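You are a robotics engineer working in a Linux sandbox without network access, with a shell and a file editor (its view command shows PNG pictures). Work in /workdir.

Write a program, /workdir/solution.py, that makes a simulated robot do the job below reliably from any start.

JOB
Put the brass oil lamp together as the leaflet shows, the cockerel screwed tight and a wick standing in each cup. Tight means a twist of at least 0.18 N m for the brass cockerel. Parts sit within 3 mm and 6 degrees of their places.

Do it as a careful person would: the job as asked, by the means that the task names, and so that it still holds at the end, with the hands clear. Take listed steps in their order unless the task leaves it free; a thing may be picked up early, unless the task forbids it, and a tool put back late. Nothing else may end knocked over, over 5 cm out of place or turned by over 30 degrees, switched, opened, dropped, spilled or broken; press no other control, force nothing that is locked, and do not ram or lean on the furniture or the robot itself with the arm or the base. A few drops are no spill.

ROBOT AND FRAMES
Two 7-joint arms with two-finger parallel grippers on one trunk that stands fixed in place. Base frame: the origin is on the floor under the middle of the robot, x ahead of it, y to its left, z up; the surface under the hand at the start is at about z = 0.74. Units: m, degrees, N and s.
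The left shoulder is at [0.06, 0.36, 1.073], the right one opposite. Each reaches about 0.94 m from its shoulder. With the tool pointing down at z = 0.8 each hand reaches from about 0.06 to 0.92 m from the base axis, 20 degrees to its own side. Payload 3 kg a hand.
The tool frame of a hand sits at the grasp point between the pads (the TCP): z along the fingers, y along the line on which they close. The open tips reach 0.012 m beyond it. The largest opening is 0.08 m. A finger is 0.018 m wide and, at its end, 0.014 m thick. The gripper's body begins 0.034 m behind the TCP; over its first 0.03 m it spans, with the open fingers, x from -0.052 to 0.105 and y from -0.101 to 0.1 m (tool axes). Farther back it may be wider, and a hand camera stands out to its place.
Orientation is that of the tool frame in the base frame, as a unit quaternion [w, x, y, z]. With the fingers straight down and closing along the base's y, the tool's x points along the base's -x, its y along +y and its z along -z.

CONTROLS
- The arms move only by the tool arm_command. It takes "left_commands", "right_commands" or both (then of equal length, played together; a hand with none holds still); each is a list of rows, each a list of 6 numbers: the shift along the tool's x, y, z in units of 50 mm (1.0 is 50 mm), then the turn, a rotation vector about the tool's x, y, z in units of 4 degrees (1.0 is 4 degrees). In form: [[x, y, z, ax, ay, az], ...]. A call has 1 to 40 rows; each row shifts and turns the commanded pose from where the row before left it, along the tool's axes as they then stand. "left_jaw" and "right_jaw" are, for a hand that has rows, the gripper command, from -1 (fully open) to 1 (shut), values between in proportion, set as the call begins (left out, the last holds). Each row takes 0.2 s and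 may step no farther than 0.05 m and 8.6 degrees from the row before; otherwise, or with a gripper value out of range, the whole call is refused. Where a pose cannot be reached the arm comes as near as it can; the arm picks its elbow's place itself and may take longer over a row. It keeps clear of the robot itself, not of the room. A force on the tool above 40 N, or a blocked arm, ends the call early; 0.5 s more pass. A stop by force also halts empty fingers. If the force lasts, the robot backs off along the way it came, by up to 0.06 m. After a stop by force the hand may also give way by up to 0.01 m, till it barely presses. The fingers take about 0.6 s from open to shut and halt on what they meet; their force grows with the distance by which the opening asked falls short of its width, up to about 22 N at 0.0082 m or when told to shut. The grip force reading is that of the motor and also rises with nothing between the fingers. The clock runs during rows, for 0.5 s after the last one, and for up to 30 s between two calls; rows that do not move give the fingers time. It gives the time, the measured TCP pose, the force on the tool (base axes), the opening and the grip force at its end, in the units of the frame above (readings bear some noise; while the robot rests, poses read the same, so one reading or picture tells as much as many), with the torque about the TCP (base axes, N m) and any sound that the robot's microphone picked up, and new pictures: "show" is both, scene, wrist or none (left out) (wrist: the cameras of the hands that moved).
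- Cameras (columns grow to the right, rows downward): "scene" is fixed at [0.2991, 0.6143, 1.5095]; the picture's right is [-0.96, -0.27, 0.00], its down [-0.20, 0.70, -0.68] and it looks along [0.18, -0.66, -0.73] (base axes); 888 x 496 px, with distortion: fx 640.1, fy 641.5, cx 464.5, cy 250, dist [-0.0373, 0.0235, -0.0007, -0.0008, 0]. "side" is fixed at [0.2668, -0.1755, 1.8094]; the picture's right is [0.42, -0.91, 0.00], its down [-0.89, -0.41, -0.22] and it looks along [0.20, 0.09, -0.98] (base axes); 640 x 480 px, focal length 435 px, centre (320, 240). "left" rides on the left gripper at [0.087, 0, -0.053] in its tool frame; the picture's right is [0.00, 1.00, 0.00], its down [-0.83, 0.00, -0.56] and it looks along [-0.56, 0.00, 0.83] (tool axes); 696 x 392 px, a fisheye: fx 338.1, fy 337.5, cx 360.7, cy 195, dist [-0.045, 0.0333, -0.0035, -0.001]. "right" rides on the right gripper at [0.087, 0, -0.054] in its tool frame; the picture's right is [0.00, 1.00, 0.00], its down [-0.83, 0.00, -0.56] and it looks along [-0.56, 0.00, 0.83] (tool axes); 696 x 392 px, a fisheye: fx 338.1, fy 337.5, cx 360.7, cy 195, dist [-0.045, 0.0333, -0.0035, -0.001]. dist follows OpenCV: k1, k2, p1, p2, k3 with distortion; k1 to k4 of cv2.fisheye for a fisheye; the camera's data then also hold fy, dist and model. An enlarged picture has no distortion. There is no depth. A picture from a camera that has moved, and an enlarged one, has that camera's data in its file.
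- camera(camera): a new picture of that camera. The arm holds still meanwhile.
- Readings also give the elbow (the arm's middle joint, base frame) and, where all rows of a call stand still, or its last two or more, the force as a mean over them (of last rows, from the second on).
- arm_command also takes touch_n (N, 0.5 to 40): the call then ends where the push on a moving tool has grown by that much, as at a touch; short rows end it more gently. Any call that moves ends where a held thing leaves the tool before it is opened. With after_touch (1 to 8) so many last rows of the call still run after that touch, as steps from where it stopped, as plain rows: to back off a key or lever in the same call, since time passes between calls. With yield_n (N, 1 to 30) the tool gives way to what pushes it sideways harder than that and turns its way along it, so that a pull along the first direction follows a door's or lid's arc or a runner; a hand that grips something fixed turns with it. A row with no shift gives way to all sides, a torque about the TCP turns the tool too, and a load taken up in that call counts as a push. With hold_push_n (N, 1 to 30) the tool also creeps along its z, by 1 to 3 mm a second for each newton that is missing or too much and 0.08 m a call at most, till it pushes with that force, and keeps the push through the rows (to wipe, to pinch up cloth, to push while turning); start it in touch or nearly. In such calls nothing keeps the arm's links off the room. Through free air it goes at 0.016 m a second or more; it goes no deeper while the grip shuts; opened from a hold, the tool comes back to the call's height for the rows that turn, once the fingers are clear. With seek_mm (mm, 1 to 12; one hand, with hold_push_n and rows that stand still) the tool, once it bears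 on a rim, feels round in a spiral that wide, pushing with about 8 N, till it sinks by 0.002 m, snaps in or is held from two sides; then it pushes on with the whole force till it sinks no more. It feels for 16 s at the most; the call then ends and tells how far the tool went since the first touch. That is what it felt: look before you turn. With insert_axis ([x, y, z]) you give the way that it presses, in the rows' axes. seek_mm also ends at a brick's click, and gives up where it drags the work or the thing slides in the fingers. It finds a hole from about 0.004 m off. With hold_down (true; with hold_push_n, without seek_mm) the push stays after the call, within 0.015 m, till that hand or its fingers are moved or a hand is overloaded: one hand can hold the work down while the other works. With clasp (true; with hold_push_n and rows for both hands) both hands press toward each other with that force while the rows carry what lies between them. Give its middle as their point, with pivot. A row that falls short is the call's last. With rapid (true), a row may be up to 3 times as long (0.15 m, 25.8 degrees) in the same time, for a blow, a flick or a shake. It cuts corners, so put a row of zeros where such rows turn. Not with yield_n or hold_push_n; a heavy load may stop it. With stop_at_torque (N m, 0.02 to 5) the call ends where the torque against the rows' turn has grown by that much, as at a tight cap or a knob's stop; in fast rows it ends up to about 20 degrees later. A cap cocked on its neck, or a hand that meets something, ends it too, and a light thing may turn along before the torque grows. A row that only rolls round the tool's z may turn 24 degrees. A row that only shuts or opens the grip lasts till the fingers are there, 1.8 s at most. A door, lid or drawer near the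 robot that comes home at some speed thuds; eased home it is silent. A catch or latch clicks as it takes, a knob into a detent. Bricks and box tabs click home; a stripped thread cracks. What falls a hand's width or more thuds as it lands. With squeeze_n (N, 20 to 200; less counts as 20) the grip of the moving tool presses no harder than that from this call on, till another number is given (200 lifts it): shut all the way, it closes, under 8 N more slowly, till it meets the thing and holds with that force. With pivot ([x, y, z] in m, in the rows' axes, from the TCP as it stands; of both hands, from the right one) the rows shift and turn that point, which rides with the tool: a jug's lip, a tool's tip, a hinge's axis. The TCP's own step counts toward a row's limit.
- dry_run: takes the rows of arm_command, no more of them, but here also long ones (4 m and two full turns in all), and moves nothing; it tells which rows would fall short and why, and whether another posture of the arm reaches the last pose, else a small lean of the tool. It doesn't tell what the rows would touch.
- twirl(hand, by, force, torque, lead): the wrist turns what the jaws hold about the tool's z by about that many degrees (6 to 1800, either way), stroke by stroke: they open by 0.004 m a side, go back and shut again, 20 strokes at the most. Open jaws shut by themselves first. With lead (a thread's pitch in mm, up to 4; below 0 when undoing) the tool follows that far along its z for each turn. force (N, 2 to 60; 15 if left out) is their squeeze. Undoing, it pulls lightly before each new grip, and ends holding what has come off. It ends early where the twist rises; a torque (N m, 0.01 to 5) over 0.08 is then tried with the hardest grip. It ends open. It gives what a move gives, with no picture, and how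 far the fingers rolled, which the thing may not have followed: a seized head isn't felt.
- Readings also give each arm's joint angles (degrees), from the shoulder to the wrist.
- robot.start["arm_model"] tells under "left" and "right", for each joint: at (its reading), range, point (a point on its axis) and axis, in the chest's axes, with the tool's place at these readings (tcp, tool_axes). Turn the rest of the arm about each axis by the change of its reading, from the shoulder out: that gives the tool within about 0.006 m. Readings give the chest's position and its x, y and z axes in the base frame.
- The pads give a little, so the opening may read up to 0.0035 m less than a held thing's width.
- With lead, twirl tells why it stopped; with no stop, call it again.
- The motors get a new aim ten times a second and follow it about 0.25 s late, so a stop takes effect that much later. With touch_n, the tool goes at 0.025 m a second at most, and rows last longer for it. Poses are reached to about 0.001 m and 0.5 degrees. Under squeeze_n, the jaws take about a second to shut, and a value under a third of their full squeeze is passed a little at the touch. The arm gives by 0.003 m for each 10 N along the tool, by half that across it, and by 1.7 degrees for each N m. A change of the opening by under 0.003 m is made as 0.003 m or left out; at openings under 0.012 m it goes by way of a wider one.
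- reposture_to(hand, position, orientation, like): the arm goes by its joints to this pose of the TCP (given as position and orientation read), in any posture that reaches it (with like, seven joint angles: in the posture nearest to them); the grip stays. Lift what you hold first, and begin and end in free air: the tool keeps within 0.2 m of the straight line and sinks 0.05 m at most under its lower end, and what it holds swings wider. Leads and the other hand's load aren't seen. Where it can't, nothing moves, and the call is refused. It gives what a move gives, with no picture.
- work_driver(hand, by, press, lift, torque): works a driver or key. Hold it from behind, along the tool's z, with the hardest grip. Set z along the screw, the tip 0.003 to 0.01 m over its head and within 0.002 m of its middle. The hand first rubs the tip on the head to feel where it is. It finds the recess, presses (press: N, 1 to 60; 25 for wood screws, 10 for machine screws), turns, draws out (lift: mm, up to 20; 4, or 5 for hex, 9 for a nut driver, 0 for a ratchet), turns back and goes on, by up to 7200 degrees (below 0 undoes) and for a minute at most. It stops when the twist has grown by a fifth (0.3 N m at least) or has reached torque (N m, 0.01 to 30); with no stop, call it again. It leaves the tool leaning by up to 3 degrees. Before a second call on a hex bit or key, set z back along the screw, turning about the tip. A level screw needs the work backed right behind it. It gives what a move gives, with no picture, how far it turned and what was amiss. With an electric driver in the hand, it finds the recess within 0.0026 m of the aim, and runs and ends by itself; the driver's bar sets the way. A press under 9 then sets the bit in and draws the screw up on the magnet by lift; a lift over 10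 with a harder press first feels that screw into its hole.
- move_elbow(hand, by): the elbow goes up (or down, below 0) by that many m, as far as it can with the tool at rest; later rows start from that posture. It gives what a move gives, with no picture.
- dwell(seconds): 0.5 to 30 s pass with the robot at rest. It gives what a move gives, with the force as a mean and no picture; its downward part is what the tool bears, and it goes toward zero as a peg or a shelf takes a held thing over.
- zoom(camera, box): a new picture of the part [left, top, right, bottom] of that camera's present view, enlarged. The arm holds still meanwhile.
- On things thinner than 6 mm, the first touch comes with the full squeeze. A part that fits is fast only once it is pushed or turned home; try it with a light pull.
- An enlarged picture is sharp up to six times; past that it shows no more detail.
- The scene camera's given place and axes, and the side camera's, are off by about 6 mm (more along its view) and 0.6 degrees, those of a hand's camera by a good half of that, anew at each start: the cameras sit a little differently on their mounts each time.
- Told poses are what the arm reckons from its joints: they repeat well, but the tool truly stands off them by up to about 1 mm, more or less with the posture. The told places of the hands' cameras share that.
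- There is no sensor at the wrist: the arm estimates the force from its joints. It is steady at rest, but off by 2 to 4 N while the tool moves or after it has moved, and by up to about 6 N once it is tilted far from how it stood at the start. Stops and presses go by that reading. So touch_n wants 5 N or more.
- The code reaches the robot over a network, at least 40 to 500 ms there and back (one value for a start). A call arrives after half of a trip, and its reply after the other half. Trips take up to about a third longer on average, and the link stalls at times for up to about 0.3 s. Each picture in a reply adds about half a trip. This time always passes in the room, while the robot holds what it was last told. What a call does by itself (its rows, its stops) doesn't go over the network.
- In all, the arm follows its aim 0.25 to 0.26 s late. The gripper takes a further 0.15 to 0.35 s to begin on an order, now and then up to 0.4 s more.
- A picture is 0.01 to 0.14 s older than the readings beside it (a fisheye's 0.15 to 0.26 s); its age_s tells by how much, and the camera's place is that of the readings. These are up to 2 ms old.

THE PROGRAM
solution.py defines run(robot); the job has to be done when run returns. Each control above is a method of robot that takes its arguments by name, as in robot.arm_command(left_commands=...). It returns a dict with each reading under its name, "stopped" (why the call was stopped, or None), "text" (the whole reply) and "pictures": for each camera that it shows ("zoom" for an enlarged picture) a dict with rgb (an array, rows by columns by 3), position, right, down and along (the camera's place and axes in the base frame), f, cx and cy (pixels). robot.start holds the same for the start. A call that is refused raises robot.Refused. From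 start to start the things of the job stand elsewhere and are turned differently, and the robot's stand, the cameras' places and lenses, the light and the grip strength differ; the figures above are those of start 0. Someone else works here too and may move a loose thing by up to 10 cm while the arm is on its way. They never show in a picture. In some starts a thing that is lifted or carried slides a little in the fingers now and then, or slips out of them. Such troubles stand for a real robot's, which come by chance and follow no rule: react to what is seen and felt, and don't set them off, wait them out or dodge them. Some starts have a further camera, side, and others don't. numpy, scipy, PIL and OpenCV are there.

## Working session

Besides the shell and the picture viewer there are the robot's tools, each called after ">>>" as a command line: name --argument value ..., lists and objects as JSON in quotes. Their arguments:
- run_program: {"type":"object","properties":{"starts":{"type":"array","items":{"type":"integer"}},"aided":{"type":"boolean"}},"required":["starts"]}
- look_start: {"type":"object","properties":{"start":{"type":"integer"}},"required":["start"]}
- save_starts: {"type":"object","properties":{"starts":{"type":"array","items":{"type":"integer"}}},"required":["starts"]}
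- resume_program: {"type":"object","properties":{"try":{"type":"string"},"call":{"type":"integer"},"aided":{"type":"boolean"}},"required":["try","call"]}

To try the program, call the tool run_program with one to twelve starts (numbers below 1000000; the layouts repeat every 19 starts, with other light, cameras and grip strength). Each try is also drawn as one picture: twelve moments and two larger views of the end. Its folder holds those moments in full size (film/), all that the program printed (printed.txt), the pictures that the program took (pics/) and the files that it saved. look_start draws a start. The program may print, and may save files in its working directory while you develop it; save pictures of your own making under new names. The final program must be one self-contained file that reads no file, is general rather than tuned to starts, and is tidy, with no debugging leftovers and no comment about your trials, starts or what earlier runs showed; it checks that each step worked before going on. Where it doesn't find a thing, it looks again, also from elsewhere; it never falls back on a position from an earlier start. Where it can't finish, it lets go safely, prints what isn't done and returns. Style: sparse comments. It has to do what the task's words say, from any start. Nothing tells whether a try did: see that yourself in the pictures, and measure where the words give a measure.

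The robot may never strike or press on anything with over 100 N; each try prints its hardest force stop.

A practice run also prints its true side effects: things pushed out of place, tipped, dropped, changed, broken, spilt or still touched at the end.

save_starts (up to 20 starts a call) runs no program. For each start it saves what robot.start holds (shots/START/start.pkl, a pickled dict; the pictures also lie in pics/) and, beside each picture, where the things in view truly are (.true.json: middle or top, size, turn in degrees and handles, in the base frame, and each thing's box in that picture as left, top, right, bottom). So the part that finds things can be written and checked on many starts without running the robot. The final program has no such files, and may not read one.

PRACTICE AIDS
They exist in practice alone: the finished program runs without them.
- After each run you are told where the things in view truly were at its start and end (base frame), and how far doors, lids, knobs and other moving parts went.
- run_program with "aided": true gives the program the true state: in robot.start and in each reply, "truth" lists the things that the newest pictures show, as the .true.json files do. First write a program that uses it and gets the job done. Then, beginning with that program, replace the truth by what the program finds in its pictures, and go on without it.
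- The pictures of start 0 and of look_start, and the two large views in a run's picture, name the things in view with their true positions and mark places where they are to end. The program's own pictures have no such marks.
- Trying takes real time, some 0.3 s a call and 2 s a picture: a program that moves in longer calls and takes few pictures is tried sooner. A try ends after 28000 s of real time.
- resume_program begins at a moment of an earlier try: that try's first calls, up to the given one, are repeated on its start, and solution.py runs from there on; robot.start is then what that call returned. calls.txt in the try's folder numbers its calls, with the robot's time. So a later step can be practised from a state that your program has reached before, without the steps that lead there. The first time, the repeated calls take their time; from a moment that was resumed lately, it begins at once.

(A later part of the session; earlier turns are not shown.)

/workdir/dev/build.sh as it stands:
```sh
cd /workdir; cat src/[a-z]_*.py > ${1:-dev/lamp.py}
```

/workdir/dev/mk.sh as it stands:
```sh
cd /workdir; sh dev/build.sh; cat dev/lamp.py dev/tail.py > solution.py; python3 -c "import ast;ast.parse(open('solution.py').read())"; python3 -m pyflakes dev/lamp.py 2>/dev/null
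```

```bash
cd /workdir; cat src/i_handling.py
```

```text
# ---------------------------------------------------------------- taking and setting down

PITCH, THREAD = 0.00125, 0.0076
STOP_TORQUE, FIRM_TORQUE, TIGHT_TORQUE, PRIED = 0.32, 0.5, 0.27, 0.0015


def seated(tool, held, point):
    """The tool moved so that what it holds stands upright at the point."""
    if lean(tool @ held) > 3:
        tool = twist([0, 0, 0, *unit(np.cross((tool @ held)[:3, 2], UP)) * np.radians(lean(tool @ held))]) @ tool
    return shifted(tool, point - (tool @ held)[:3, 3])


class Handler:
    def __init__(self, arms, bench):
        self.arms, self.bench, self.planner = arms, bench, bench.planner
        self.slack = []  # torque readings while the cockerel still turns freely

    def grasp(self, hand, part, tool):
        arms, top = self.arms, corners_of(part.shape)[:, 2].max()
        above = shifted(tool, np.clip(top + 0.003 - lowest(tool), 0.015, 0.04) * UP)
        arms.go(hand, above)
        if not self.bench.still_there(hand, part):
            raise Setback(f"the {part.kind} has moved")
        if not arms.reach(hand, above, tool):
            raise Setback(f"something is in the way of the {part.kind}")
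        arms.jaws(hand, 0)
        if abs(arms.gap(hand) - hold_on(part)[1]) > 0.003:
            raise Setback(f"the fingers did not close on the {part.kind}")

    def release(self, hand):
        arms = self.arms
        arms.jaws(hand, arms.gap(hand) + 0.018)
        arms.loads.pop(hand, None)
        arms.go(hand, *approach(arms.tool(hand))[::-1])

    def aim(self, hand, source, planned):
        """The tool's pose at a loose part after a look from near by; None if the part needs a new plan."""
        part = source.part
        self.arms.travel(hand, approach(planned)[0], source.opening)
        seen = self.bench.sight_loose(hand, part)
        turn = wrap(bearing((inv(part.pose) @ seen.pose)[:, 0]), 360 if part.lying else SYMMETRY.get(part.kind, 360))
        tool = frame(seen.pose[:3, 3], z=turn) @ shifted(planned, -part.pose[:3, 3])
        as_planned = alike(seen.rest, part.rest, 0.002, 4) and abs(turn) < 25
        part.pose, part.rest = seen.pose, seen.rest
        ease, planned_ease = (self.planner.ease(hand, source, pose) for pose in (tool, planned))
        return tool if as_planned and ease >= 0.5 * planned_ease else None

    def take(self, way):
        """Lifts the part; False if it needs a new plan."""
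        arms, hand, part = self.arms, way.hand, way.source.part
        tool = self.aim(hand, way.source, way.take)
        if tool is None:
            return False
        self.grasp(hand, part, tool)
        arms.loads[hand] = Part(part.kind, inv(arms.tool(hand)) @ part.pose @ part.rest)
        self.bench.loose.remove(part)
        arms.go(hand, *approach(tool)[::-1])
        self.check_grip(hand)
        return True

    def check_grip(self, hand):
        if self.arms.gap(hand) < 0.002:
            raise Setback(f"the {self.arms.loads[hand].kind} has slipped out")

    def sight_load(self, hand):
        """Sees how far the load has slid down between the pads, or else swung or twisted; False if it cannot tell."""
        self.check_grip(hand)
        arms, load = self.arms, self.arms.loads[hand]
        view = arms.zoom(hand, placed(load.shape, arms.tool(hand)), 0.01)
        tool, shape = arms.tool(hand), SHAPES[load.kind]
        screens = placed(fingers(arms.gap(hand)), tool)
        slid, score = locate(view, shape, lambda x: shifted(tool @ frame((0, x[1], 0)) @ load.pose, x[0] * UP),
                             (0.005, 0.001), [np.arange(-0.014, 0.003, 0.001), span(0.001, 0.001)], screens)
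        fits = [locate(view, shape, lambda x: tool @ frame((x[0], x[3], x[1]), y=x[2]) @ inv(tool) @ slid,
                       (0.005, 0.005, 8, 0.001), [span(0.007, 0.001)] * 2 + [span(18, 3)], screens)]
        if max(score, fits[0][1]) < 0.55:
            fits.append(locate(view, shape, lambda x: tool @ frame(x[:2:-1], z=x[0], y=x[1], x=x[2]) @ load.pose,
                               [8] * 3 + [0.005] * 3, [span(15, 3)] * 3 + [np.arange(0, 0.012, 0.003)], screens, 1.5))
        other, other_score = max(fits, key=lambda fit: fit[1])
        if max(score, other_score) < SEEN:
            return False
        # A small shift along the line of sight is within the camera's error, the more so for a small thing.
        same = alike(slid, other, *((0.01, 14) if load.kind == "wick" else (0.0035, 3.5)))
        moved = other_score > score + 0.15 and (score < 0.3 or not same)
        load.pose = inv(tool) @ (other if moved else slid)
        return True

    def lower(self, hand, tool, clear, within, seek=False):
        """Straight down to the pose from that high over it; with `seek` it feels for the hole at a touch."""
        arms, above, kind = self.arms, shifted(tool, clear * UP), self.arms.loads[hand].kind
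        arms.go(hand, above)
        arrived = arms.reach(hand, above, tool, within=within)
        if not arrived and seek:
            arms.play({hand: [STILL]}, hold_push_n=8, seek_mm=4, insert_axis=(-UP @ arms.tool(hand)[:3, :3]).tolist())
            left = arms.tool(hand)[2, 3] - tool[2, 3]
            arrived = left < within or arms.reach(hand, shifted(arms.tool(hand), -left * UP), within=within)
        self.check_grip(hand)
        if not arrived:
            arms.go(hand, shifted(arms.tool(hand), (above - arms.tool(hand))[2, 3] * UP))
            raise Setback(f"the {kind} does not go down")

    def stand(self, hand, leave):
        """Lowers the load on the table and lets go."""
        arms, load = self.arms, self.arms.loads[hand]
        arms.travel(hand, approach(leave)[0])
        planned = lean(leave @ load.pose)
        self.sight_load(hand)
        if lean(leave @ load.pose) > max(planned + 6, 12):
            raise Setback(f"the {load.kind} has swung in the fingers")
        bottom = min(corners_of(placed(load.shape, leave))[:, 2].min(), lowest(leave) - 0.001)
        self.lower(hand, shifted(leave, (TABLE + 0.0005 - bottom) * UP), 0.025, 0.02)
        pose = arms.tool(hand) @ load.pose
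        self.release(hand)
        upright = Part(load.kind, frame((*pose[:2, 3], TABLE), z=bearing(pose[:, 0])))
        self.bench.loose.append(upright if lean(pose) < RIGHTS_ITSELF else lying_at(load.kind, pose))

    def fit(self, hand, goal, leave):
        """Puts the load in its place on the lamp."""
        arms, bench, load = self.arms, self.bench, self.arms.loads[hand]
        arms.travel(hand, approach(leave)[0])
        if not self.sight_load(hand):
            raise Setback(f"the {load.kind} has shifted in the fingers")
        point = bench.seat(hand, goal) + 0.0005 * UP
        if goal.place == COCKEREL:
            point[2] = TABLE + STACK["cockerel"] + THREAD
        tool = seated(leave, load.pose, point)
        if load.kind in STACK:
            tool[2, 3] = max(tool[2, 3], ROD_GRIP_FLOOR)
        if self.planner.ease(hand, goal, tool) < 0.3 * self.planner.ease(hand, goal, leave):
            raise Setback(f"the {load.kind} hangs too far askew")
        if load.kind in STACK:
            self.lower(hand, tool, ROD_TIP + 0.004 - (tool @ load.pose)[2, 3], 0.002, seek=True)
        else:
            self.lower(hand, tool, 0.015, 0.007 if load.kind == "cup" else 0.003)
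        bench.lamp.fitted.add(goal.place)
        if goal.place == COCKEREL:
            bench.lamp.tight, bench.lamp.thread_left = False, THREAD
            del arms.loads[hand]
            self.screw(hand, Posture(hand, leave).yaw, 1)
        self.release(hand)
        bench.confirm(hand, goal.place)

    def centre_wick(self, hand, place, leave):
        """Lifts a wick that stands off the middle of its cup, and sets it right."""
        arms, bench = self.arms, self.bench
        planned = bench.lamp.part(place).pose
        arms.travel(hand, approach(leave)[0], opening_for(bench.lamp.part(place)))
        bench.judge(place, None)
        wick = bench.examine(hand, place)
        if wick is None:
            raise Setback("the wick is not as it was seen")
        take, leave = (shifted(leave, (part.pose - planned)[:3, 3]) for part in (wick, bench.lamp.part(place)))
        self.grasp(hand, wick, take)
        arms.go(hand, shifted(take, 0.003 * UP))
        arms.reach(hand, shifted(leave, 0.003 * UP), shifted(leave, 0.0005 * UP))
        self.release(hand)
        bench.confirm(hand, place)

    def screw_on(self, hand, place, leave):
        """Takes the cockerel on the rod anew, after a fresh look, for some more turns."""
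        arms, bench, first_yaw = self.arms, self.bench, Posture(hand, leave).yaw
        arms.travel(hand, approach(leave)[0], 0.07)
        if not (bench.judge(place, bench.examine(hand, place)) and bench.fit_lamp(hand, 0.005, AS_IT_IS)):
            raise Setback("the cockerel is not as it was seen")
        yaw = first_yaw + 4 - (first_yaw + 4 - bearing(bench.lamp.part(place).pose[:, 0])) % 180
        arms.go(hand, *approach(self.on_cockerel(yaw)))
        if not arms.reach(hand, self.on_cockerel(yaw)):
            raise Setback("something is in the way of the cockerel")
        arms.jaws(hand, 0)
        self.screw(hand, first_yaw, 6)
        self.release(hand)
        bench.confirm(hand, place)
        if bench.lamp.tight:
            bench.sight_lamp()

    def on_cockerel(self, yaw):
        return tool_at(self.bench.lamp.part(COCKEREL).pose[:3, 3] + HOLD["cockerel"][0] * UP, yaw)

    def screw(self, hand, first_yaw, strokes):
        """Up to that many half turns about the rod, with a new grip for each."""
        arms, lamp = self.arms, self.bench.lamp
        for stroke in range(strokes):
            if stroke:
                regrip = self.on_cockerel(yaw_of(arms.tool(hand)) + 180)
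                arms.jaws(hand, 0.07)
                arms.play({hand: [[0, 0, 0, 0, 0, -5]] * 9})
                arms.go(hand, regrip)
                arms.jaws(hand, 0)
            if abs(arms.gap(hand) - HOLD["cockerel"][1]) > 0.004:
                raise Setback("the fingers lost the cockerel")
            options = {"hold_push_n": 5} if stroke == 0 or lamp.thread_left > THREAD - PITCH else {}
            for _ in range(6):
                left = Posture(hand, arms.tool(hand)).yaw - first_yaw + 180
                if left < 8:
                    break
                pace = 8 if lamp.thread_left > PITCH * 0.75 else 4
                if self.turn(hand, left, pace, stop_at_torque=STOP_TORQUE, **options):
                    self.slack.append(arms.torque(hand))
                elif self.tighten(hand):
                    # The reading drifts; its drop as the jaws open is the twist that they passed on.
                    twisting = arms.torque(hand)
                    arms.jaws(hand, 0.03)
                    lamp.tight, lamp.thread_left = twisting - arms.torque(hand) > TIGHT_TORQUE, 0.0
                    return
        if lamp.thread_left < -1.5 * THREAD:
            lamp.thread_left = THREAD
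            raise Setback("the cockerel does not come tight")

    def turn(self, hand, degrees, pace, **options):
        arms, lamp = self.arms, self.bench.lamp
        start, axis = arms.tool(hand), lamp.pose[:3, 3]
        poses = [frame(axis - turn / 360 * PITCH * UP, z=-turn) @ shifted(start, -axis)
                 for turn in np.linspace(0, degrees, int(np.ceil(degrees / pace)) + 1)]
        through = arms.play({hand: rows_through(poses)}, **options)
        lamp.thread_left -= (Posture(hand, start).yaw - Posture(hand, arms.tool(hand)).yaw) / 360 * PITCH
        return through

    def tighten(self, hand):
        """Turns on in small steps; True once the twist is well over the slack one, or pries the jaws apart."""
        arms, slack = self.arms, np.median(self.slack or [0.15])
        for _ in range(10):
            if not self.turn(hand, 2.5, 1.25):
                raise Setback(arms.now["stopped"])
            if arms.torque(hand) - slack > FIRM_TORQUE or arms.gap(hand) > HOLD["cockerel"][1] + PRIED:
                return True
        return False

    def move_lamp(self, hand, take, spot):
        """Carries the lamp just clear of the table. The cockerel may come loose by that, and is tightened anew."""
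        arms, bench, lamp = self.arms, self.bench, self.bench.lamp
        planned = lamp.pose[:3, 3].copy()
        arms.travel(hand, approach(take)[0], opening_for(lamp.part(FOOT)))
        if not bench.fit_lamp(hand, 0.008, AS_IT_IS):
            raise Setback("the lamp has moved")
        take, lamp.tight = shifted(take, lamp.pose[:3, 3] - planned), False
        self.grasp(hand, lamp.handle()[0], take)
        arms.go(hand, shifted(take, 0.012 * UP))
        arms.reach(hand, shifted(arms.tool(hand), spot - lamp.pose[:3, 3]), touch=15)
        arms.reach(hand, shifted(arms.tool(hand), (take - arms.tool(hand))[2, 3] * UP))
        lamp.pose[:2, 3] += (arms.tool(hand) - take)[:2, 3]
        self.release(hand)
        if not bench.fit_lamp(hand, 0.008, range(-6, 7, 6)) or norm(lamp.pose[:3, 3] - spot) > 0.01:
            raise Setback("the lamp did not get to its place")

    def draw_out(self, hand, source, planned, shift):
        """Pinches a loose part anyhow and draws it along, just clear of the table; False if it needs a new plan."""
        arms, part = self.arms, source.part
        take = self.aim(hand, source, planned)
        if take is None:
            return False
        if not arms.reach(hand, approach(take)[1], take):
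            raise Setback(f"something is in the way of the {part.kind}")
        arms.jaws(hand, 0)
        arms.reach(hand, shifted(take, 0.003 * UP), shifted(take, shift + 0.002 * UP))
        if arms.gap(hand) > 0.002:
            part.pose[:2, 3] += (arms.tool(hand) - take)[:2, 3]
        arms.jaws(hand, source.opening)
        arms.go(hand, *approach(arms.tool(hand))[::-1])
        return True

    def withdraw(self):
        """Opens hands that carry nothing, brings both up and points their fingers down."""
        arms = self.arms
        for hand in HANDS:
            if hand in arms.loads:
                arms.play({hand: [STILL] * 4}, 0)
            if arms.gap(hand) < 0.002:
                arms.loads.pop(hand, None)
            if hand not in arms.loads and arms.gap(hand) < 0.065:
                arms.jaws(hand, arms.gap(hand) + 0.014)
            if arms.tool(hand)[2, 3] < LOOKOUT - 0.005:
                hover, above = approach(arms.tool(hand))
                arms.play({hand: arms.rows(hand, [above, hover, overhead(hand, hover)])})
            high = arms.tool(hand)
            if high[2, 3] > LOOKOUT - 0.02 and lean(high @ FLIP) > 26:
                arms.play({hand: arms.rows(hand, [tool_at(high[:3, 3], yaw_of(high))])})
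            if not arms.reaches(hand, [PARKED[hand]]):
                arms.unwind(hand)
```

```bash
cd /workdir; cat src/j_job.py
```

```text
# ---------------------------------------------------------------- the job

MOST_STEPS, MOST_SETBACKS = 120, 20


class Job:
    def __init__(self, robot):
        self.arms = Arms(robot)
        self.bench = Bench(self.arms)
        self.planner = self.bench.planner
        self.handler = Handler(self.arms, self.bench)
        self.surveyed, self.sited, self.set_aside = False, False, False
        self.tried, self.setbacks, self.upset = None, 0, False

    def station(self, part, lamp_shape, without=(), yaws=None):
        others = [piece for other in self.bench.loose if other not in (part, *without) for piece in other.shape]
        return Station(part, self.planner.room, others + lamp_shape, yaws)

    def access(self, part, lamp_shape, without=()):
        return max(self.planner.access(self.station(part, lamp_shape, without), any_grips(part)))

    def goals(self, kind, lamp):
        return [station_on(lamp, place, self.planner.room) for place in range(len(PLACES))
                if PLACES[place][0] == kind and place not in lamp.fitted]

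    def free_spots(self, part, site):
        """Points of the table where the part could stand, away from the lamp's way to its site; the best come first."""
        planner, spots = self.planner, []
        here, there = self.bench.lamp.pose[:3, 3], site.pose[:3, 3]
        for spot in planner.spots(part.radius + 0.02, 0.03):
            room = min(off_line(spot, here, there)[0] - 0.11, planner.clearance(spot, spot) - 0.03,
                       *[norm(spot - p.pose[:3, 3]) - p.radius - 0.06 * p.fallen
                         for p in self.bench.loose if p is not part])
            if room - part.radius > 0.02:
                spots.append((norm(spot[:2] - (0.45, 0)) - 2 * min(room - part.radius, 0.05), spot))
        return [spot for _, spot in sorted(spots, key=lambda pair: pair[0])]

    def resting(self, part, spot, rest=UPRIGHT, yaws=ALL_ROUND):
        return self.station(Part(part.kind, frame(spot), rest), self.bench.lamp.shape(), [part], yaws)

    def way_aside(self, part, site):
        """A way to a spot from which the part can later be fitted, with the lesser ease of the two moves."""
        if part.fallen:
            return self.way_up(part, site)
        source, goals, grips = self.station(part, self.bench.lamp.shape()), self.goals(part.kind, site), any_grips(part)
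        limit = min(max(self.planner.access(source, grips)), 0.8)
        standing_then = site.finished() if part.kind not in ("bulbous stem", "crown") else site.shape()
        best = None
        for spot in self.free_spots(part, site)[:40 * (limit > 0)]:
            later = self.station(Part(part.kind, frame(spot)), standing_then, [part], ALL_ROUND)
            onward = [way for goal in goals if (way := self.planner.way(later, goal, FITTING_GRIPS[part.kind]))]
            if not onward:
                continue
            flat = [yaw_of(onward[0].take) + turn for turn in (0, 180, -15, 165, 15, 195)]
            goal = self.resting(part, spot, yaws=flat if part.kind == "cockerel" else ALL_ROUND)
            if way := self.planner.way(source, goal, grips):
                eases = [step.ease for step in onward]
                way.ease = min(way.ease, (max(eases) + sum(eases) / len(goals)) / 2)
                best = way if best is None or way.ease > best.ease else best
                if best.ease >= limit:
                    break
        return best

    def way_up(self, part, site):
        """A way that stands a fallen part up or turns it well over; failing that, one to where there is room for it."""
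        planner, source, grips = self.planner, self.station(part, self.bench.lamp.shape()), any_grips(part)
        turning = [(grip, rest) for grip in grips
                   if lean(rest := most_upright(part.kind, grip)) < max(RIGHTS_ITSELF, lean(part.rest) - 78)]
        spots = self.free_spots(part, site)[:25]
        for grip, rest in turning:
            for spot in spots if max(planner.access(source, [grip])) > 0.25 else []:
                way = planner.way(source, self.resting(part, spot, rest), [grip])
                if way and way.ease > 0.4:
                    return way
        for spot in spots if turning else []:
            later = self.resting(part, spot, part.rest)
            yaws = [yaw for yaw in ALL_ROUND
                    if any(planner.ease(hand, later, later.tool(turning[0][0], yaw), 0.6) for hand in HANDS)]
            way = yaws and planner.way(source, self.resting(part, spot, part.rest, yaws), grips)
            if way:
                return way

    def within_reach(self, hand, station, tool):
        sweep = [tool @ frame(z=turn) for turn in range(60, station.sweep + 1, 60)]
        self.arms.make_way(hand)
        if self.arms.reaches(hand, [approach(tool)[0], tool, *sweep]):
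            return True
        self.planner.barred.append((hand, tool))
        return False

    def follow(self, way):
        """Carries a part along the way; False if the plan has to be made again first."""
        if not all(self.within_reach(way.hand, *end) for end in ((way.source, way.take), (way.goal, way.leave))):
            return False
        self.tried = way.hand, way.take
        if not self.handler.take(way):
            return False
        self.tried = way.hand, way.leave
        if way.goal.place is None:
            self.handler.stand(way.hand, way.leave)
        else:
            self.handler.fit(way.hand, way.goal, way.leave)
        self.tried = None
        self.surveyed &= not way.source.part.fallen
        return True

    def site_at(self, spot, wanted, leaving):
        """The lamp at the spot, if it can be built there and leaves the parts near it within reach."""
        site = self.planner.lamp_at(self.bench.lamp, spot, wanted)
        near = [p for p in self.bench.loose if p not in leaving and norm(p.pose[:3, 3] - spot) < 0.22]
        if site and all(self.access(p, site.shape(), leaving) >= min(wanted, 0.7 * self.access(p, [])) for p in near):
            return site

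    def choose_site(self):
        """Leaves the foot where it is if the lamp can be built there, else moves it."""
        lamp, here = self.bench.lamp, self.bench.lamp.pose[:3, 3].copy()
        site = (self.site_at(here, 0.3, []) or self.move_lamp(self.sites(), 0.55, lambda site: True)
                or self.planner.lamp_at(lamp, here, LEAST_EASE))
        if site is None:
            raise Setback("there is no room to build the lamp")
        lamp.pose[:3, :3], self.sited = site.pose[:3, :3], True

    def sites(self):
        """Open spots within the reach of both hands to which the lamp can be carried."""
        planner, here = self.planner, self.bench.lamp.pose[:3, 3]
        overhang = 0.09 * (CROWN in self.bench.lamp.fitted)
        return [spot for spot in planner.spots(0.08, 0.03)
                if planner.clearance(spot, spot) > 0.17 and spot[0] > 0.4
                and planner.clearance(here, spot) > 0.07 and planner.clearance(here, spot, 0.09) > overhang
                and max(norm((spot - shoulder)[:2]) for shoulder in SHOULDER.values()) < 0.74]

    def move_lamp(self, spots, wanted, suits):
        """Clears a way and carries the lamp to the handiest of the spots that suits; returns that site, or None."""
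        bench, here = self.bench, self.bench.lamp.pose[:3, 3].copy()

        def in_way(spot):
            return [part for part in bench.loose if (part.pose[:3, 3] - here) @ (spot - here) > 0
                    and off_line(part.pose[:3, 3], here, spot)[0] < RADIUS["foot"] + part.radius + 0.012]

        for spot in sorted(spots, key=lambda s: norm(s - here) + sum(0.05 + p.radius for p in in_way(s)))[:25]:
            site = self.site_at(spot, wanted, in_way(spot))
            grip = site and self.lamp_grip(spot)
            if grip and all(self.access(p, bench.lamp.shape()) for p in in_way(spot)) and suits(site):
                for part in in_way(spot):
                    self.clear_away(part, site)
                self.tried = grip
                self.handler.move_lamp(*grip, spot)
                return site

    def lamp_grip(self, spot):
        (top, grips), shift = self.bench.lamp.handle(), spot - self.bench.lamp.pose[:3, 3]
        source, goal = self.station(top, []), self.station(Part(top.kind, shifted(top.pose, shift)), [])
        takes = []
        for hand, grip in itertools.product(HANDS, grips):
            ease, take = self.planner.stance(hand, source, grip)
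            if ease:
                takes.append((min(ease, self.planner.ease(hand, goal, shifted(take, shift))), hand, take))
        ease, *grip = max(takes, key=lambda entry: entry[0], default=(0,))
        return grip if ease > FAIR_EASE else None

    def clear_away(self, part, site):
        for _ in range(6):
            way = self.way_aside(part, site)
            if way is None:
                break
            if self.follow(way):
                return
        raise Setback(f"the {part.kind} cannot be moved out of the way")

    def make_room(self):
        """Moves the parts that the crown would put out of reach."""
        lamp = self.bench.lamp
        for part in [p for p in self.bench.loose if p.kind != "crown" and apart(p.pose, lamp.pose) < 0.25]:
            later = self.access(part, lamp.finished())
            if later < FAIR_EASE and (way := self.way_aside(part, lamp)) and way.ease > 1.3 * later:
                self.clear_away(part, lamp)
        self.set_aside = True

    def fit_next(self):
        lamp = self.bench.lamp
        kind = PLACES[lamp.open_places()[0]][0]
        parts = [part for part in self.bench.loose if part.kind == kind]
        if not parts:
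            raise Setback(f"no {kind} is in sight")
        sources = [self.station(part, lamp.shape()) for part in parts if not part.fallen]
        way = sources and self.planner.best_way(sources, self.goals(kind, lamp))
        for part in parts:
            if not way or way.ease < FAIR_EASE:
                detour = self.way_aside(part, lamp)
                way = detour if detour and (not way or detour.ease > 1.5 * way.ease) else way
        if way:
            self.follow(way)
        elif not any(remedy(part) for remedy in (self.unblock, self.draw_out, self.shift_lamp) for part in parts):
            self.planner.barred.clear()
            raise Setback(f"no hand can bring the {kind} to its place")

    def unblock(self, part):
        """Takes away a neighbour that keeps the hands off the part; False if that would not help."""
        lamp = self.bench.lamp
        near = [p for p in self.bench.loose if p is not part and apart(p.pose, part.pose) < 0.13
                and sum(p.kind == other.kind and overlap(p, other) for other in self.bench.doubted) < 2]
        if self.access(part, lamp.shape(), near) < self.access(part, lamp.shape()) + 0.2:
            return False
        for other in sorted(near, key=lambda p: apart(p.pose, part.pose) - self.access(part, lamp.shape(), [p])):
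            if way := self.way_aside(other, lamp):
                self.follow(way)
                return True
        return False

    def pinches(self, part, lamp_shape, wanted):
        """A station for taking the part anyhow, and the easiest of the hands' poses there."""
        planner, source = self.planner, self.station(part, lamp_shape)
        source.opening, out = min(2 * part.radius + 0.016, 0.08), planner.room.way_out(part.pose[:3, 3])
        # The map errs on the safe side, and the hand goes there by touch.
        source.fixed = source.fixed - 0.007 * out
        tools = [shifted(source.tool(grip, 0), 0.003 * out) for grip in rough_grips(part, source.opening)]
        rated = [(planner.ease(hand, source, tool, wanted), hand, tool) for tool in tools for hand in HANDS]
        return source, [take for ease, *take in sorted(rated, key=lambda entry: -entry[0])[:6] if ease]

    def draw_out(self, part):
        """Draws a part that no proper grip gets at into the open; False if that cannot be done."""
        source, takes = self.pinches(part, self.bench.lamp.shape(), LEAST_EASE)
        shifts = [spot - part.pose[:3, 3] for spot in self.free_spots(part, self.bench.lamp)]
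        for shift in sorted((shift for shift in shifts if norm(shift) > 0.04), key=norm)[:20]:
            for hand, take in takes:
                clear = all(self.planner.ease(hand, source, shifted(take, share * shift), LEAST_EASE)
                            for share in np.linspace(0, 1, 6))
                if clear and self.within_reach(hand, source, take):
                    self.tried, self.setbacks = (hand, take), self.setbacks + 1
                    self.surveyed = not self.handler.draw_out(hand, source, take, shift)
                    return True
        return False

    def shift_lamp(self, part):
        """Carries the lamp away from a part that it keeps the hands off; False if that would not help."""
        farther = max(apart(part.pose, self.bench.lamp.pose) + 0.06, 0.3)
        spots = [spot for spot in self.sites() if norm(spot - part.pose[:3, 3]) > farther]
        return bool(self.pinches(part, [], LEAST_EASE)[1]
                    and self.move_lamp(spots, 0.3, lambda site: self.pinches(part, site.shape(), 0.15)[1]))

    def work_on(self, place, action):
        """Brings the hand that suits best to bear on a part that is on the lamp."""
        goal = station_on(self.bench.lamp, place, self.planner.room)
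        grips = FITTING_GRIPS[goal.part.kind]
        ease, tool, hand = max(((*self.planner.stance(hand, goal, grip), hand) for grip in grips for hand in HANDS),
                               key=lambda stance: stance[0])
        if not ease:
            self.planner.barred.clear()
            raise Setback(f"no hand can get at the {goal.part.kind}")
        if self.within_reach(hand, goal, tool):
            self.tried = hand, tool
            action(hand, place, tool)
            self.tried = None

    def set_down(self, hand):
        """Stands what the hand carries on a free spot of the table."""
        load = self.arms.loads[hand]
        grip, part = inv(load.pose), Part(load.kind, frame())
        rest = most_upright(load.kind, grip)
        for wanted, spot in itertools.product((FAIR_EASE, 0), self.free_spots(part, self.bench.lamp)):
            goal = self.resting(part, spot, rest)
            ease, leave = self.planner.stance(hand, goal, grip)
            if ease > wanted and self.within_reach(hand, goal, leave):
                self.tried = hand, leave
                return self.handler.stand(hand, leave)
        self.planner.barred.clear()
        raise Setback(f"there is no room to set the {load.kind} down")

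    def inspect(self):
        """Looks the finished lamp over from above; False if a wick needs setting right."""
        bench = self.bench
        hand = next(bench.tour(bench.lamp.pose[:3, 3] + 0.12 * UP, (32, 20)))
        for place in sorted(bench.lamp.fitted)[:-len(RINGS) - 1:-1]:
            bench.confirm(hand, place)
        return not bench.lamp.off_centre

    def take_stock(self):
        self.bench.take_stock()
        self.surveyed = True
        if CROWN not in self.bench.lamp.fitted:
            self.sited = self.set_aside = False

    def advance(self):
        """Does the next thing; True once the lamp is finished and checked."""
        lamp = self.bench.lamp
        if self.arms.loads:
            self.set_down(*self.arms.loads)
        elif not self.surveyed:
            self.take_stock()
        elif not self.sited:
            self.choose_site()
        elif lamp.open_places() == [CROWN] and not self.set_aside:
            self.make_room()
        elif COCKEREL in lamp.fitted and not lamp.tight:
            self.work_on(COCKEREL, self.handler.screw_on)
        elif lamp.off_centre:
            self.work_on(min(lamp.off_centre), self.handler.centre_wick)
        elif lamp.open_places():
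            self.fit_next()
        else:
            return self.inspect()
        return False

    def retire(self):
        if self.arms.loads:
            self.set_down(*self.arms.loads)
        for hand in HANDS:
            self.arms.park(hand)
        return True

    def attempt(self, step):
        """The step's result, or None at a setback, from which the hands draw back before the next step."""
        upset, self.upset, self.tried = self.upset, False, None
        try:
            if upset:
                self.handler.withdraw()
            return step()
        except Exception as setback:
            print(f"Setback: {setback}.")
            self.planner.barred += [self.tried] * bool(self.tried)
            self.surveyed, self.upset, self.setbacks = False, True, self.setbacks + 1


def run(robot):
    job, done = Job(robot), False
    for _ in range(MOST_STEPS):
        done = job.attempt(job.advance)
        if done or job.setbacks >= MOST_SETBACKS:
            break
    for _ in range(5):
        if job.attempt(job.retire):
            break
    if not done:
        lamp = job.bench.lamp
        left = [kind for place, (kind, _) in enumerate(PLACES) if place not in lamp.fitted]
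        print("Not done:", ", ".join(left + ["tightening"] * (not lamp.tight)) or "the last check")
```

```bash
cd /workdir; cat dev/lab4.py; cat dev/tail.py; nproc
```

```text
_MAX_SETBACKS = 10
_adv = Job.advance
def _edge(job, kind, lie):
    b, pl = job.bench, job.planner; H = pl.room.heights; at = b.lamp.pose[:3, 3]; row = int((at[0] - .1) / .005)
    grip = tool_at(HOLD[kind][0] * UP, 0, -28); rest = settled(kind, frame(y=84)) if lie else UPRIGHT
    best = None
    for j in sorted(range(100, 200, 4), key=lambda j: abs(j * .005 - .75 - at[1]))[:16]:
        if not (H[row:190, j] > .25).any(): continue
        x = .1 + .005 * (row + np.argmax(H[row:, j] > 0))
        for gap in (0, .005, .01, .016, .024):
            spot = np.array([x + .004 - RADIUS[kind] - gap, j * .005 - .75, TABLE])
            if any(norm(p.pose[:3, 3] - spot) < p.radius + .04 for p in b.loose) or norm(spot - at) < .12: break
            goal = job.resting(Part(kind, frame()), spot, rest); goal.fixed = goal.fixed + [.007, 0, 0]
            ways = [w for p in b.loose if p.kind == kind and not p.fallen and (w := pl.way(job.station(p, b.lamp.shape()), goal, [grip]))]
            if ways:
                cost = gap * 8 + abs(spot[1] - at[1])
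                if not best or cost < best[0]: best = cost, gap, max(ways, key=lambda w: w.ease)
                break
    if best:
        _log('LAB edge', kind, best[1], best[2].goal.part.pose[:2, 3]); _S['edge'] = best[2].goal.part.pose
        if not job.follow(best[2]): return
        job.surveyed = False
        if kind == 'wick': b.loose.pop()
    else: _log('LAB edge none', kind)
    _S['placed'] = 1
_mr = Job.make_room
def _make_room(s):
    hid = [p for p in s.bench.loose if 'edge' in _S and apart(p.pose, _S['edge']) < .05]
    for p in hid: s.bench.loose.remove(p)
    try: _mr(s)
    finally: s.bench.loose += hid
Job.make_room = _make_room
def _advance(s):
    lamp = s.bench.lamp
    if s.surveyed: _S.setdefault('first', lamp.pose[:3, 3].copy())
    if s.surveyed and s.sited and not s.arms.loads:
        if 'mode' not in _S:
            _S['mode'] = _MODES[min(_MODES, key=lambda k: norm(_S['first'][:2] - _FEET[k]))]; _log('LAB mode', _S['mode']); print(_S['mode'])
        kind, lie, stage = _S['mode']
        if 'placed' not in _S and kind and len(lamp.fitted) == 2:
            _edge(s, kind, lie); return False
        if len(lamp.fitted) == stage and 'moved' not in _S and (lamp.tight or COCKEREL not in lamp.fitted) and not lamp.off_centre:
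            _S['moved'] = 1; here = lamp.pose[:3, 3]
            _log('LAB move', stage, s.move_lamp([p for p in s.sites() if norm(p - here) > .08], .3, lambda site: True) is not None); return False
    return _adv(s)
Job.advance = _advance
_FEET = {0: (0.52, -0.006), 1: (0.565, 0.042), 2: (0.679, 0.056), 3: (0.435, -0.032), 4: (0.708, 0.115), 5: (0.564, 0.095), 6: (0.557, 0.044), 7: (0.661, -0.007), 8: (0.672, -0.027), 9: (0.756, 0.016), 10: (0.632, 0.02), 11: (0.639, 0.125), 12: (0.573, -0.019), 13: (0.624, -0.048), 14: (0.56, 0.178), 15: (0.602, 0.149), 16: (0.504, 0.009), 17: (0.578, -0.076), 18: (0.642, 0.057)}
_MODES = {13: ('wick', 1, 99), 1: ('wick', 1, 4), 0: ('wick', 1, 99), 17: ('cup', 0, 14), 5: ('cockerel', 1, 4), 6: ('ribbed stem', 1, 3), 2: ('cup', 0, 4), 14: ('wick', 0, 4)}


# ================================================================ DEV ONLY
import inspect as _inspect_mod, time as _time, pickle as _pickle, traceback as _tb, sys as _sys
_LOG = open('log.txt', 'w'); _S = {'n': 0, 't': 0, 'truth': [], 'fits': [], 'known': [], 'set': [], 'job': None}
_NAME = {'lamp foot': 'foot', 'five-armed crown': 'crown', 'brass cockerel': 'cockerel', 'oil cup': 'cup', 'cotton wick': 'wick', 'bulbous stem': 'bulbous stem', 'ribbed stem': 'ribbed stem'}
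def _log(*a): print(f"[{_S['n']} {_S['t']:.0f}s]", *a, file=_LOG, flush=True)
def _mm(v): return '(' + ' '.join('%.1f' % (x * 1000) for x in v) + ')'
def _p(T): return '(%.3f %.3f %.3f y%.0f t%.0f)' % (*T[:3, 3], yaw_of(T), np.degrees(np.arcsin(T[2, 0])))
def _near(kind, at):
    c = [t for t in _S['truth'] if _NAME.get(t['name']) == kind]
    if not c: return ''
    def base(t):
        p = np.array([*t['centre'][:2], t['foot_top_z'][0]])
        return p - 0.0065 * toward(t['yaw'] + 90) if kind == 'crown' else p
    t = min(c, key=lambda t: norm(base(t) - at))
    return f"err{_mm(at - base(t))} tilt{t['tilt']}"
class _Proxy:
    def __init__(s, r): s.r = r; s.start = r.start; s.Refused = r.Refused
    def __getattr__(s, name):
        def call(**kw):
            _S['n'] += 1
            out = getattr(s.r, name)(**kw)
            _S['t'] = out.get('time', _S['t'])
            if name in ('arm_command', 'move_elbow', 'reposture_to'):
                _S.setdefault('arm', []).append((_S['n'], name, [f.function for f in _inspect_mod.stack(0)[1:9]], [k[:4] for k in kw if 'commands' in k] or [kw['hand'][:4]], {k: v for k, v in out.items() if k.startswith(('left_', 'right_'))}))
            if 'leant' in out.get('text', ''): _log('   LEANT', [l for l in out['text'].split('\n') if 'leant' in l])
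            if name == 'move_elbow': _log('   elbow', kw['hand'], out[kw['hand'] + '_elbow'], out['stopped'] or '')
            if out.get('truth') and out.get('pictures'):
                _S['truth'] = out['truth']
                for t in out['truth']:
                    if t['name'] in _NAME and not any(k['name'] == t['name'] and norm(np.subtract(k['centre'], t['centre'])) < 0.003 and abs(k['tilt'] - t['tilt']) < 4 for k in _S['known']):
                        _S['known'].append(t)
                        if _S['n'] > 14 and (t['foot_top_z'][0] < 0.75 or (t['tilt'] > 4 and t['centre'][2] < 1.0)): _log('   TRUTH new', t['name'], t['centre'], 'tilt', t['tilt'], t['foot_top_z'])
            if name == 'arm_command':
                o = {k: v for k, v in kw.items() if 'commands' not in k and 'jaw' not in k}
                h = 'left' if 'left_commands' in kw else 'right'
                snd = [(k, v) for k, v in out.items() if 'sound' in k or 'hear' in k or 'micro' in k]
                if 'insert_axis' in o: del o['insert_axis']
                if out['stopped'] or 'seek_mm' in o or 'stop_at_torque' in o or snd:
                    _log('   arm', h, o, out[h + '_position'], 'F', out[h + '_ft_force'], 'Mz', out[h + '_moment'][2], 'gap', out[h + '_finger_gap'], (out['stopped'] or '').split('): ')[-1][:40], snd or '', [l for l in out['text'].split('\n') if 'seek' in l or 'felt' in l] if 'seek_mm' in o else '')
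            if name == 'dry_run' and 'fall short' in out['text']: _log('   dry', out['text'][:200])
            return out
        return call
def _kind(shape): return next((k for k, v in SHAPES.items() if len(v) == len(shape) and v[0][0] is shape[0][0]), 'lamp')
_locate = locate
def locate(view, shape, pose_of, spread, search, screens=(), blur_mm=0.8):
    pose, score = _locate(view, shape, pose_of, spread, search, screens, blur_mm)
    kind = _kind(shape)
    _S['fits'].append((_S['n'], kind, score, pose, pose_of(np.zeros(len(spread))), view.mount.copy(), [(_PIECES.index(p) if p in _PIECES else None, T) for p, T in screens], [(_PIECES.index(p), T) for p, T in shape]))
    return pose, score
_PIECES = list({id(p): p for v in SHAPES.values() for p, _ in v}.values())
_standing = standing
def standing(view, shape, pose, reach, screens=(), headings=None, depth_error=1e-5):
    t0 = _time.process_time(); out, score = _standing(view, shape, pose, reach, screens, headings, depth_error)
    kind = _kind(shape)
    _log(f"   fit {kind}{'' if lean(shape[0][1]) < 1 else '/%.0f' % lean(shape[0][1])} s={score:.2f} d{_mm((out - pose)[:2, 3])} turn {bearing((inv(pose) @ out)[:, 0]):.1f}", _near('foot' if kind == 'lamp' else kind, out[:3, 3]), '%.1fs' % (_time.process_time() - t0))
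    return out, score
def _wrap(cls, name, before=None, after=None):
    f = getattr(cls, name); static = isinstance(cls.__dict__[name], staticmethod)
    def g(*a, **k):
        if before: _log(name, before(*a, **k))
        t0 = _time.process_time(); out = f(*a, **k)
        if after: _log('  ', name, '->', after(out, *a, **k), '%.1fs' % (_time.process_time() - t0))
        return out
    setattr(cls, name, staticmethod(g) if static else g)
_wrap(Handler, 'take', lambda s, w: f"{w.source.part.kind} {w.hand} ease {w.ease:.2f} {_p(w.take)} -> place {w.goal.place} {_p(w.leave)}")
_wrap(Handler, 'grasp', None, lambda o, s, h, k, T: f"gap {s.arms.gap(h)} off{_mm((s.arms.tool(h) - T)[:3, 3])} grip {s.arms.now[h + '_grip_force']}")
_cl = Handler.sight_load
def _sight_load(s, h):
    l = s.arms.loads[h]; p0 = l.pose.copy(); n = len(_S['fits']); o = _cl(s, h); T = s.arms.tool(h)
    _log('   load', l.kind, o, f"took d{_mm((l.pose - p0)[:3, 3])} sw {mismatch(l.pose, p0)[1]:.1f} {_near(l.kind, (T @ l.pose)[:3, 3])}", *[f"| s={F[2]:.2f} d{_mm((inv(T) @ F[3] - p0)[:3, 3])} sw {mismatch(inv(T) @ F[3], p0)[1]:.1f}" for F in _S['fits'][n:]])
    return o
Handler.sight_load = _sight_load
_tu = Handler.turn
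def _turn(s, h, deg, per, **o):
    out = _tu(s, h, deg, per, **o)
    if not o: _S.setdefault('steps', []).append('%.2f/%.1f' % (s.arms.torque(h), s.arms.gap(h) * 1000))
    return out
Handler.turn = _turn
_ts = Bench.take_stock
def _take_stock(s):
    _ts(s)
    if not _S.get('dumped'): _S['dumped'] = 1; _pickle.dump((s.lamp.pose, [(p.kind, p.pose) for p in s.loose], vars(s.planner.room)), open('state.pkl', 'wb'))
Bench.take_stock = _take_stock
_in = Job.inspect
def _inspect(s):
    o = _in(s)
    if o:
        h = max(HANDS, key=lambda h: apart(s.arms.tool(h), PARKED[h])); s.arms.look(h); T = [t for t in _S['truth'] if t['name'] in _NAME]
        c = np.array(next((t['centre'] for t in T if t['name'] == 'brass cockerel'), [0, 0, 0])); f = np.array(next((t['centre'] for t in T if t['name'] == 'lamp foot'), s.bench.lamp.pose[:3, 3]))
        cups = [t for t in T if t['name'] == 'oil cup']; wicks = [t for t in T if t['name'] == 'cotton wick']
        _log('END', *[f"{t['name'][-4:]} z{t['foot_top_z'][0]} t{t['tilt']}" for t in T if t not in cups + wicks],
             '| cups', *[f"r{norm((t['centre'] - f)[:2]) * 1000:.0f} z{t['foot_top_z'][0]} t{t['tilt']}," for t in cups],
             '| wicks', *[f"d{min([norm(np.subtract(t['centre'], k['centre'])[:2]) for k in cups] or [0]) * 1000:.1f} z{t['foot_top_z'][0]} t{t['tilt']}," for t in wicks])
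    return o
Job.inspect = _inspect
_wrap(Bench, 'still_there', None, lambda o, s, h, p: f"{p.kind} s={_S['fits'][-1][2]:.2f} d{_mm(((inv(s.arms.tool(h)) @ (_S['fits'][-1][3] - p.pose)))[:3, 3])}")
_wrap(Handler, 'lower', None, lambda o, s, h, T, *a, **k: f"off{_mm((s.arms.tool(h) - T)[:3, 3])} F {s.arms.now[h + '_ft_force']} gap {s.arms.gap(h)}")
_wrap(Handler, 'tighten', None, lambda o, s, h: f"{o} slack {np.median(s.slack or [9]):.2f} left {s.bench.lamp.thread_left * 1000:.2f} " + ' '.join(_S.pop('steps')))
_ja = Arms.jaws
def _jaws(s, h, gap):
    before, g = s.torque(h), s.gap(h); _ja(s, h, gap)
    if gap and 0.007 < g < 0.016: _log('   opened', h, 'Mz %.2f -> %.2f' % (before, s.torque(h)), 'F', s.now[h + '_ft_force'])
Arms.jaws = _jaws
_wrap(Handler, 'centre_wick', lambda s, h, p, T: f"{h} {p} {_p(T)}")
_wrap(Handler, 'screw_on', lambda s, h, p, T: f"{h} {p} {_p(T)}")
_wrap(Handler, 'move_lamp', lambda s, h, T, spot: f"{h} {_p(T)} -> {spot}")
_wrap(Bench, 'calibrate', None, lambda o, s, h: f"{h} {_mm(s.arms.mount[h][:3])} {np.degrees(s.arms.mount[h][3:]).round(2)} " + _near('foot', s.lamp.pose[:3, 3]))
_wrap(Bench, 'find_loose', None, lambda o, s, ov: f"missing {s.missing()} " + ' '.join(f"{p.kind[:3]}{'/%.0f' % lean(p.rest) if p.fallen else ''}:{p.strength:.2f}({p.pose[0, 3]:.3f},{p.pose[1, 3]:.3f})" for p in s.loose))
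_wrap(Bench, 'examine', None, lambda o, s, h, p: f"{p} {o and round(apart(o.pose, s.lamp.part(p).pose) * 1000, 1)}")
_wrap(Job, 'site_at', None, lambda o, s, spot, w, l: f"{spot.round(3)} {o and round(bearing(o.pose[:, 0]))}")
_wrap(Job, 'way_aside', None, lambda o, s, p, site: f"{p.kind} {p.pose[:2, 3].round(3)} {o and (round(o.ease, 2), o.goal.part.pose[:2, 3].round(2))}")
_wrap(Planner, 'best_way', None, lambda o, *a: o and round(o.ease, 2))
_wrap(Job, 'inspect', None, lambda o, s: _S.update(done=o) or o)
_wrap(Bench, 'close_look', None, lambda o, s, h, p, r: f"{p.kind} r{r} from {p.strength:.2f}/{lean(p.rest):.0f} ({p.pose[0, 3]:.3f},{p.pose[1, 3]:.3f}) " + (f"{o.strength:.2f}/{lean(o.rest):.0f} " if o else 'None ') + _near(p.kind, (o or p).pose[:3, 3]))
_wrap(Job, 'shift_lamp', None, lambda o, s, p: f"{p.kind} {o}")
_wrap(Job, 'unblock', None, lambda o, s, p: f"{p.kind} {o}")
_wrap(Job, 'draw_out', None, lambda o, s, p: f"{p.kind} {o}")
_wrap(Handler, 'draw_out', lambda s, h, src, T, shift: f"{h} {_p(T)} {_mm(shift)}")
_wrap(Handler, 'stand', None, lambda o, s, h, T: f"{s.bench.loose[-1].pose[:2, 3].round(3)}")
_rc = Arms.reach
def _reach(s, h, *stops, **k):
    f0 = s.now[h + '_ft_force']; o = _rc(s, h, *stops, **k)
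    if k.get('touch') == 15 or _sys._getframe(1).f_code.co_name in ('move_lamp', 'draw_out'): _log('   reach', o, 'F', f0, '->', s.now[h + '_ft_force'], 'M', s.now[h + '_moment'], 'off' + _mm((s.tool(h) - stops[-1])[:3, 3]), 'gap', s.gap(h))
    return o
Arms.reach = _reach
_DROP = {}
_tk = Handler.take
def _take(s, way):
    ok = _tk(s, way); kind = way.source.part.kind
    if 'rng' not in _S: _S['rng'] = np.random.default_rng(int(abs(s.bench.lamp.pose[0, 3]) * 1e7))
    rng = _S['rng']
    if ok and way.goal.place is not None and (kind, way.goal.place) not in _S.setdefault('dropped', []) and rng.random() < _DROP.get(kind, 0):
        _S['dropped'].append((kind, way.goal.place)); a, h = s.arms, way.hand
        T = shifted(a.tool(h), rng.uniform(-.04, .02) * UP)
        if kind != 'crown': T = tool_at(T[:3, 3], yaw_of(T), rng.uniform(-20, 30))
        a.play({h: a.rows(h, [T])})
        a.play({h: a.rows(h, [shifted(a.tool(h), .04 * UP)])}, 0.07); a.loads.pop(h)
        _log('DROPPED', kind, _p(T)); s.arms.play({h: [STILL] * 10}); raise Setback('dev drop ' + kind)
    return ok
Handler.take = _take
_gr = Handler.grasp
def _grasp(s, h, p, T):
    try: _gr(s, h, p, T)
    except Setback: _log('   grasp failed gap', s.arms.gap(h), 'off' + _mm((s.arms.tool(h) - T)[:3, 3]), 'low %.1f' % ((lowest(s.arms.tool(h)) - TABLE) * 1000)); raise
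Handler.grasp = _grasp
def _init(s, *a):
    Exception.__init__(s, *a); _log('SETBACK', *a); _S['set'] += [a[0][:60]] * ('dev drop' not in a[0])
    if len(_S['set']) > _MAX_SETBACKS: raise SystemExit('too many setbacks')
Setback.__init__ = _init
_MAX_SETBACKS = 7
_at = Job.attempt
def _attempt(s, step):
    def g():
        try: return step()
        except Setback: raise
        except Exception:
            _log('BUG', _tb.format_exc()[-900:]); _S['set'].append('bug')
            if len(_S['set']) > _MAX_SETBACKS: raise SystemExit('too many setbacks')
            raise
    return _at(s, g)
Job.attempt = _attempt
_wrap(Arms, 'unwind', lambda s, h: f"{h} {_p(s.tool(h))} {s.now[h + '_joint angles']}")
_run = run
def run(robot):
    try:
        _run(_Proxy(robot))
    except BaseException:
        _log(_tb.format_exc()[-900:]); print(_tb.format_exc()[-60:])
    _pickle.dump(_S['fits'], open('fits.pkl', 'wb')); _pickle.dump((_S.get('arm'), robot.start.get('arm_model')), open('arm.pkl', 'wb'))
    print('DONE' if _S.get('done') else 'FAILED', _S['n'], 'calls', _S['t'], 's')
2
```

```bash
cd /workdir; sh dev/build.sh; export OMP_NUM_THREADS=1; cd dev; time timeout 550 python3 mock.py 2>&1 | tail -30
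```

```text
0 ok 15s @[ 0.52 -0.01] bul crl ril cor cur.9 cur.9 cur.9 cul.9 cul.9 wir wil wil wil.9 wir.6
1 ok 18s @[0.56 0.04] bul [wicr0.5] crl ril cor cur.9 cul.9 cul.9 cul.9 cur.7 wil wil.9 wir.9 wir.9 [wicr1.0] wil.9
2 ok 6s @[0.68 0.06] bul crl ril col cul.9 cul.9 cur.9 cul.7 cur.5 wil wir wir wil [wicr0.5] wir
3 ok 13s @[ 0.43 -0.03] bul crl ril col cur.9 cur.9 cur.9 cul.7 cul.6 wil wir wil.6 wir.6 wir.6
4 ok 8s @[0.71 0.11] bul crl ril col cur.9 cul.9 cul.9 cul.5 cur.5 wil wil wir wir wil.8
5 ok 10s @[0.56 0.09] bur.8 crl ril cor.9 cur.9 cur.9 cul.9 cul.9 cul.6 wir wil wil wir wil
6 ok 24s @[0.57 0.03] <foot [0.56 0.04]>[0.57 0.03]> bul [wicl0.6] [wicr1.0] crl ril cor cul.9 cur.9 cul.9 cul.9 cur.9 wir wil wir wil.9 wir.9
7 ok 30s @[0.66 0.06] <foot [ 0.66 -0.01]>[0.66 0.06]> bul [cupr1.0] crl ril col cur.9 cul.9 cur.9 cur.7 [cupl0.5] cul.7 wil wil wir wir wil
8 ok 10s @[ 0.67 -0.03] bul crl ril col cur.9 cur.9 cul.9 cur.7 cul.7 wir wil wir.9 wir.7 wil.3
9 ok 9s @[0.66 0.03] <foot [0.76 0.02]>[0.66 0.03]> bul crl ril col cul.9 cur.9 cul.9 cul.9 cur.7 wil wir wil wir wir.9
10 ok 26s @[0.6  0.03] <foot [0.63 0.02]>[0.6  0.03]> bul [cupr0.2] crl ril col cul.9 cur.9 cul.9 cul.9 cur.5 wil wil wir wir.6 wil.5
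11 ok 13s @[0.64 0.13] bul [cupr0.6] [cocl0.6] crl ril col.3 cur.9 cul.9 cur.9 cul.9 cul.9 wil wil wir wir wil
12 ok 12s @[ 0.57 -0.02] bul crl ril col cur.9 cur.9 cul.9 cur.9 cul.6 wir wir wir wir.6 wir.5
13 ok 43s @[0.63 0.03] <foot [ 0.62 -0.05]>[0.63 0.03]> bul [cupr0.3] crl ril col cul.9 cul.9 cul.9 cur.9 cur.9 wil wil wir wir.9 wir.5
14 ok 10s @[0.56 0.18] bur [cocl1.0] crl ril col cur.9 cul.9 cul.9 cur.9 cul.9 wil wir wir wil wir
15 ok 8s @[0.6  0.15] bul crl.2 [ribl1.0] ril col cur.9 cul.9 cul.9 cur.9 cul.9 wil wir wir wir [wicr0.3] wil
16 ok 10s @[0.5  0.01] bul crl ril cor cur.9 cul.9 cul.9 cul.9 cur.9 wir wil wil wil wir.6
17 ok 13s @[ 0.58 -0.08] bul [cupr0.3] crl rir col cur.9 cul.9 cul.9 cur.9 cur.4 wir wil wir wil wir.5
18 ok 9s @[0.64 0.06] bul crl ril col cur.9 cur.9 cur.9 cul.9 cul.9 wil wil wir wir wil
real	2m28.050s
user	4m40.975s
sys	0m4.656s
```

```bash
cd /workdir; sh dev/mk.sh; cat dev/lab4.py >> solution.py; python3 -c "import ast;ast.parse(open('solution.py').read())"; cp -r src dev/src_031pre
```

```text
(no output)
```

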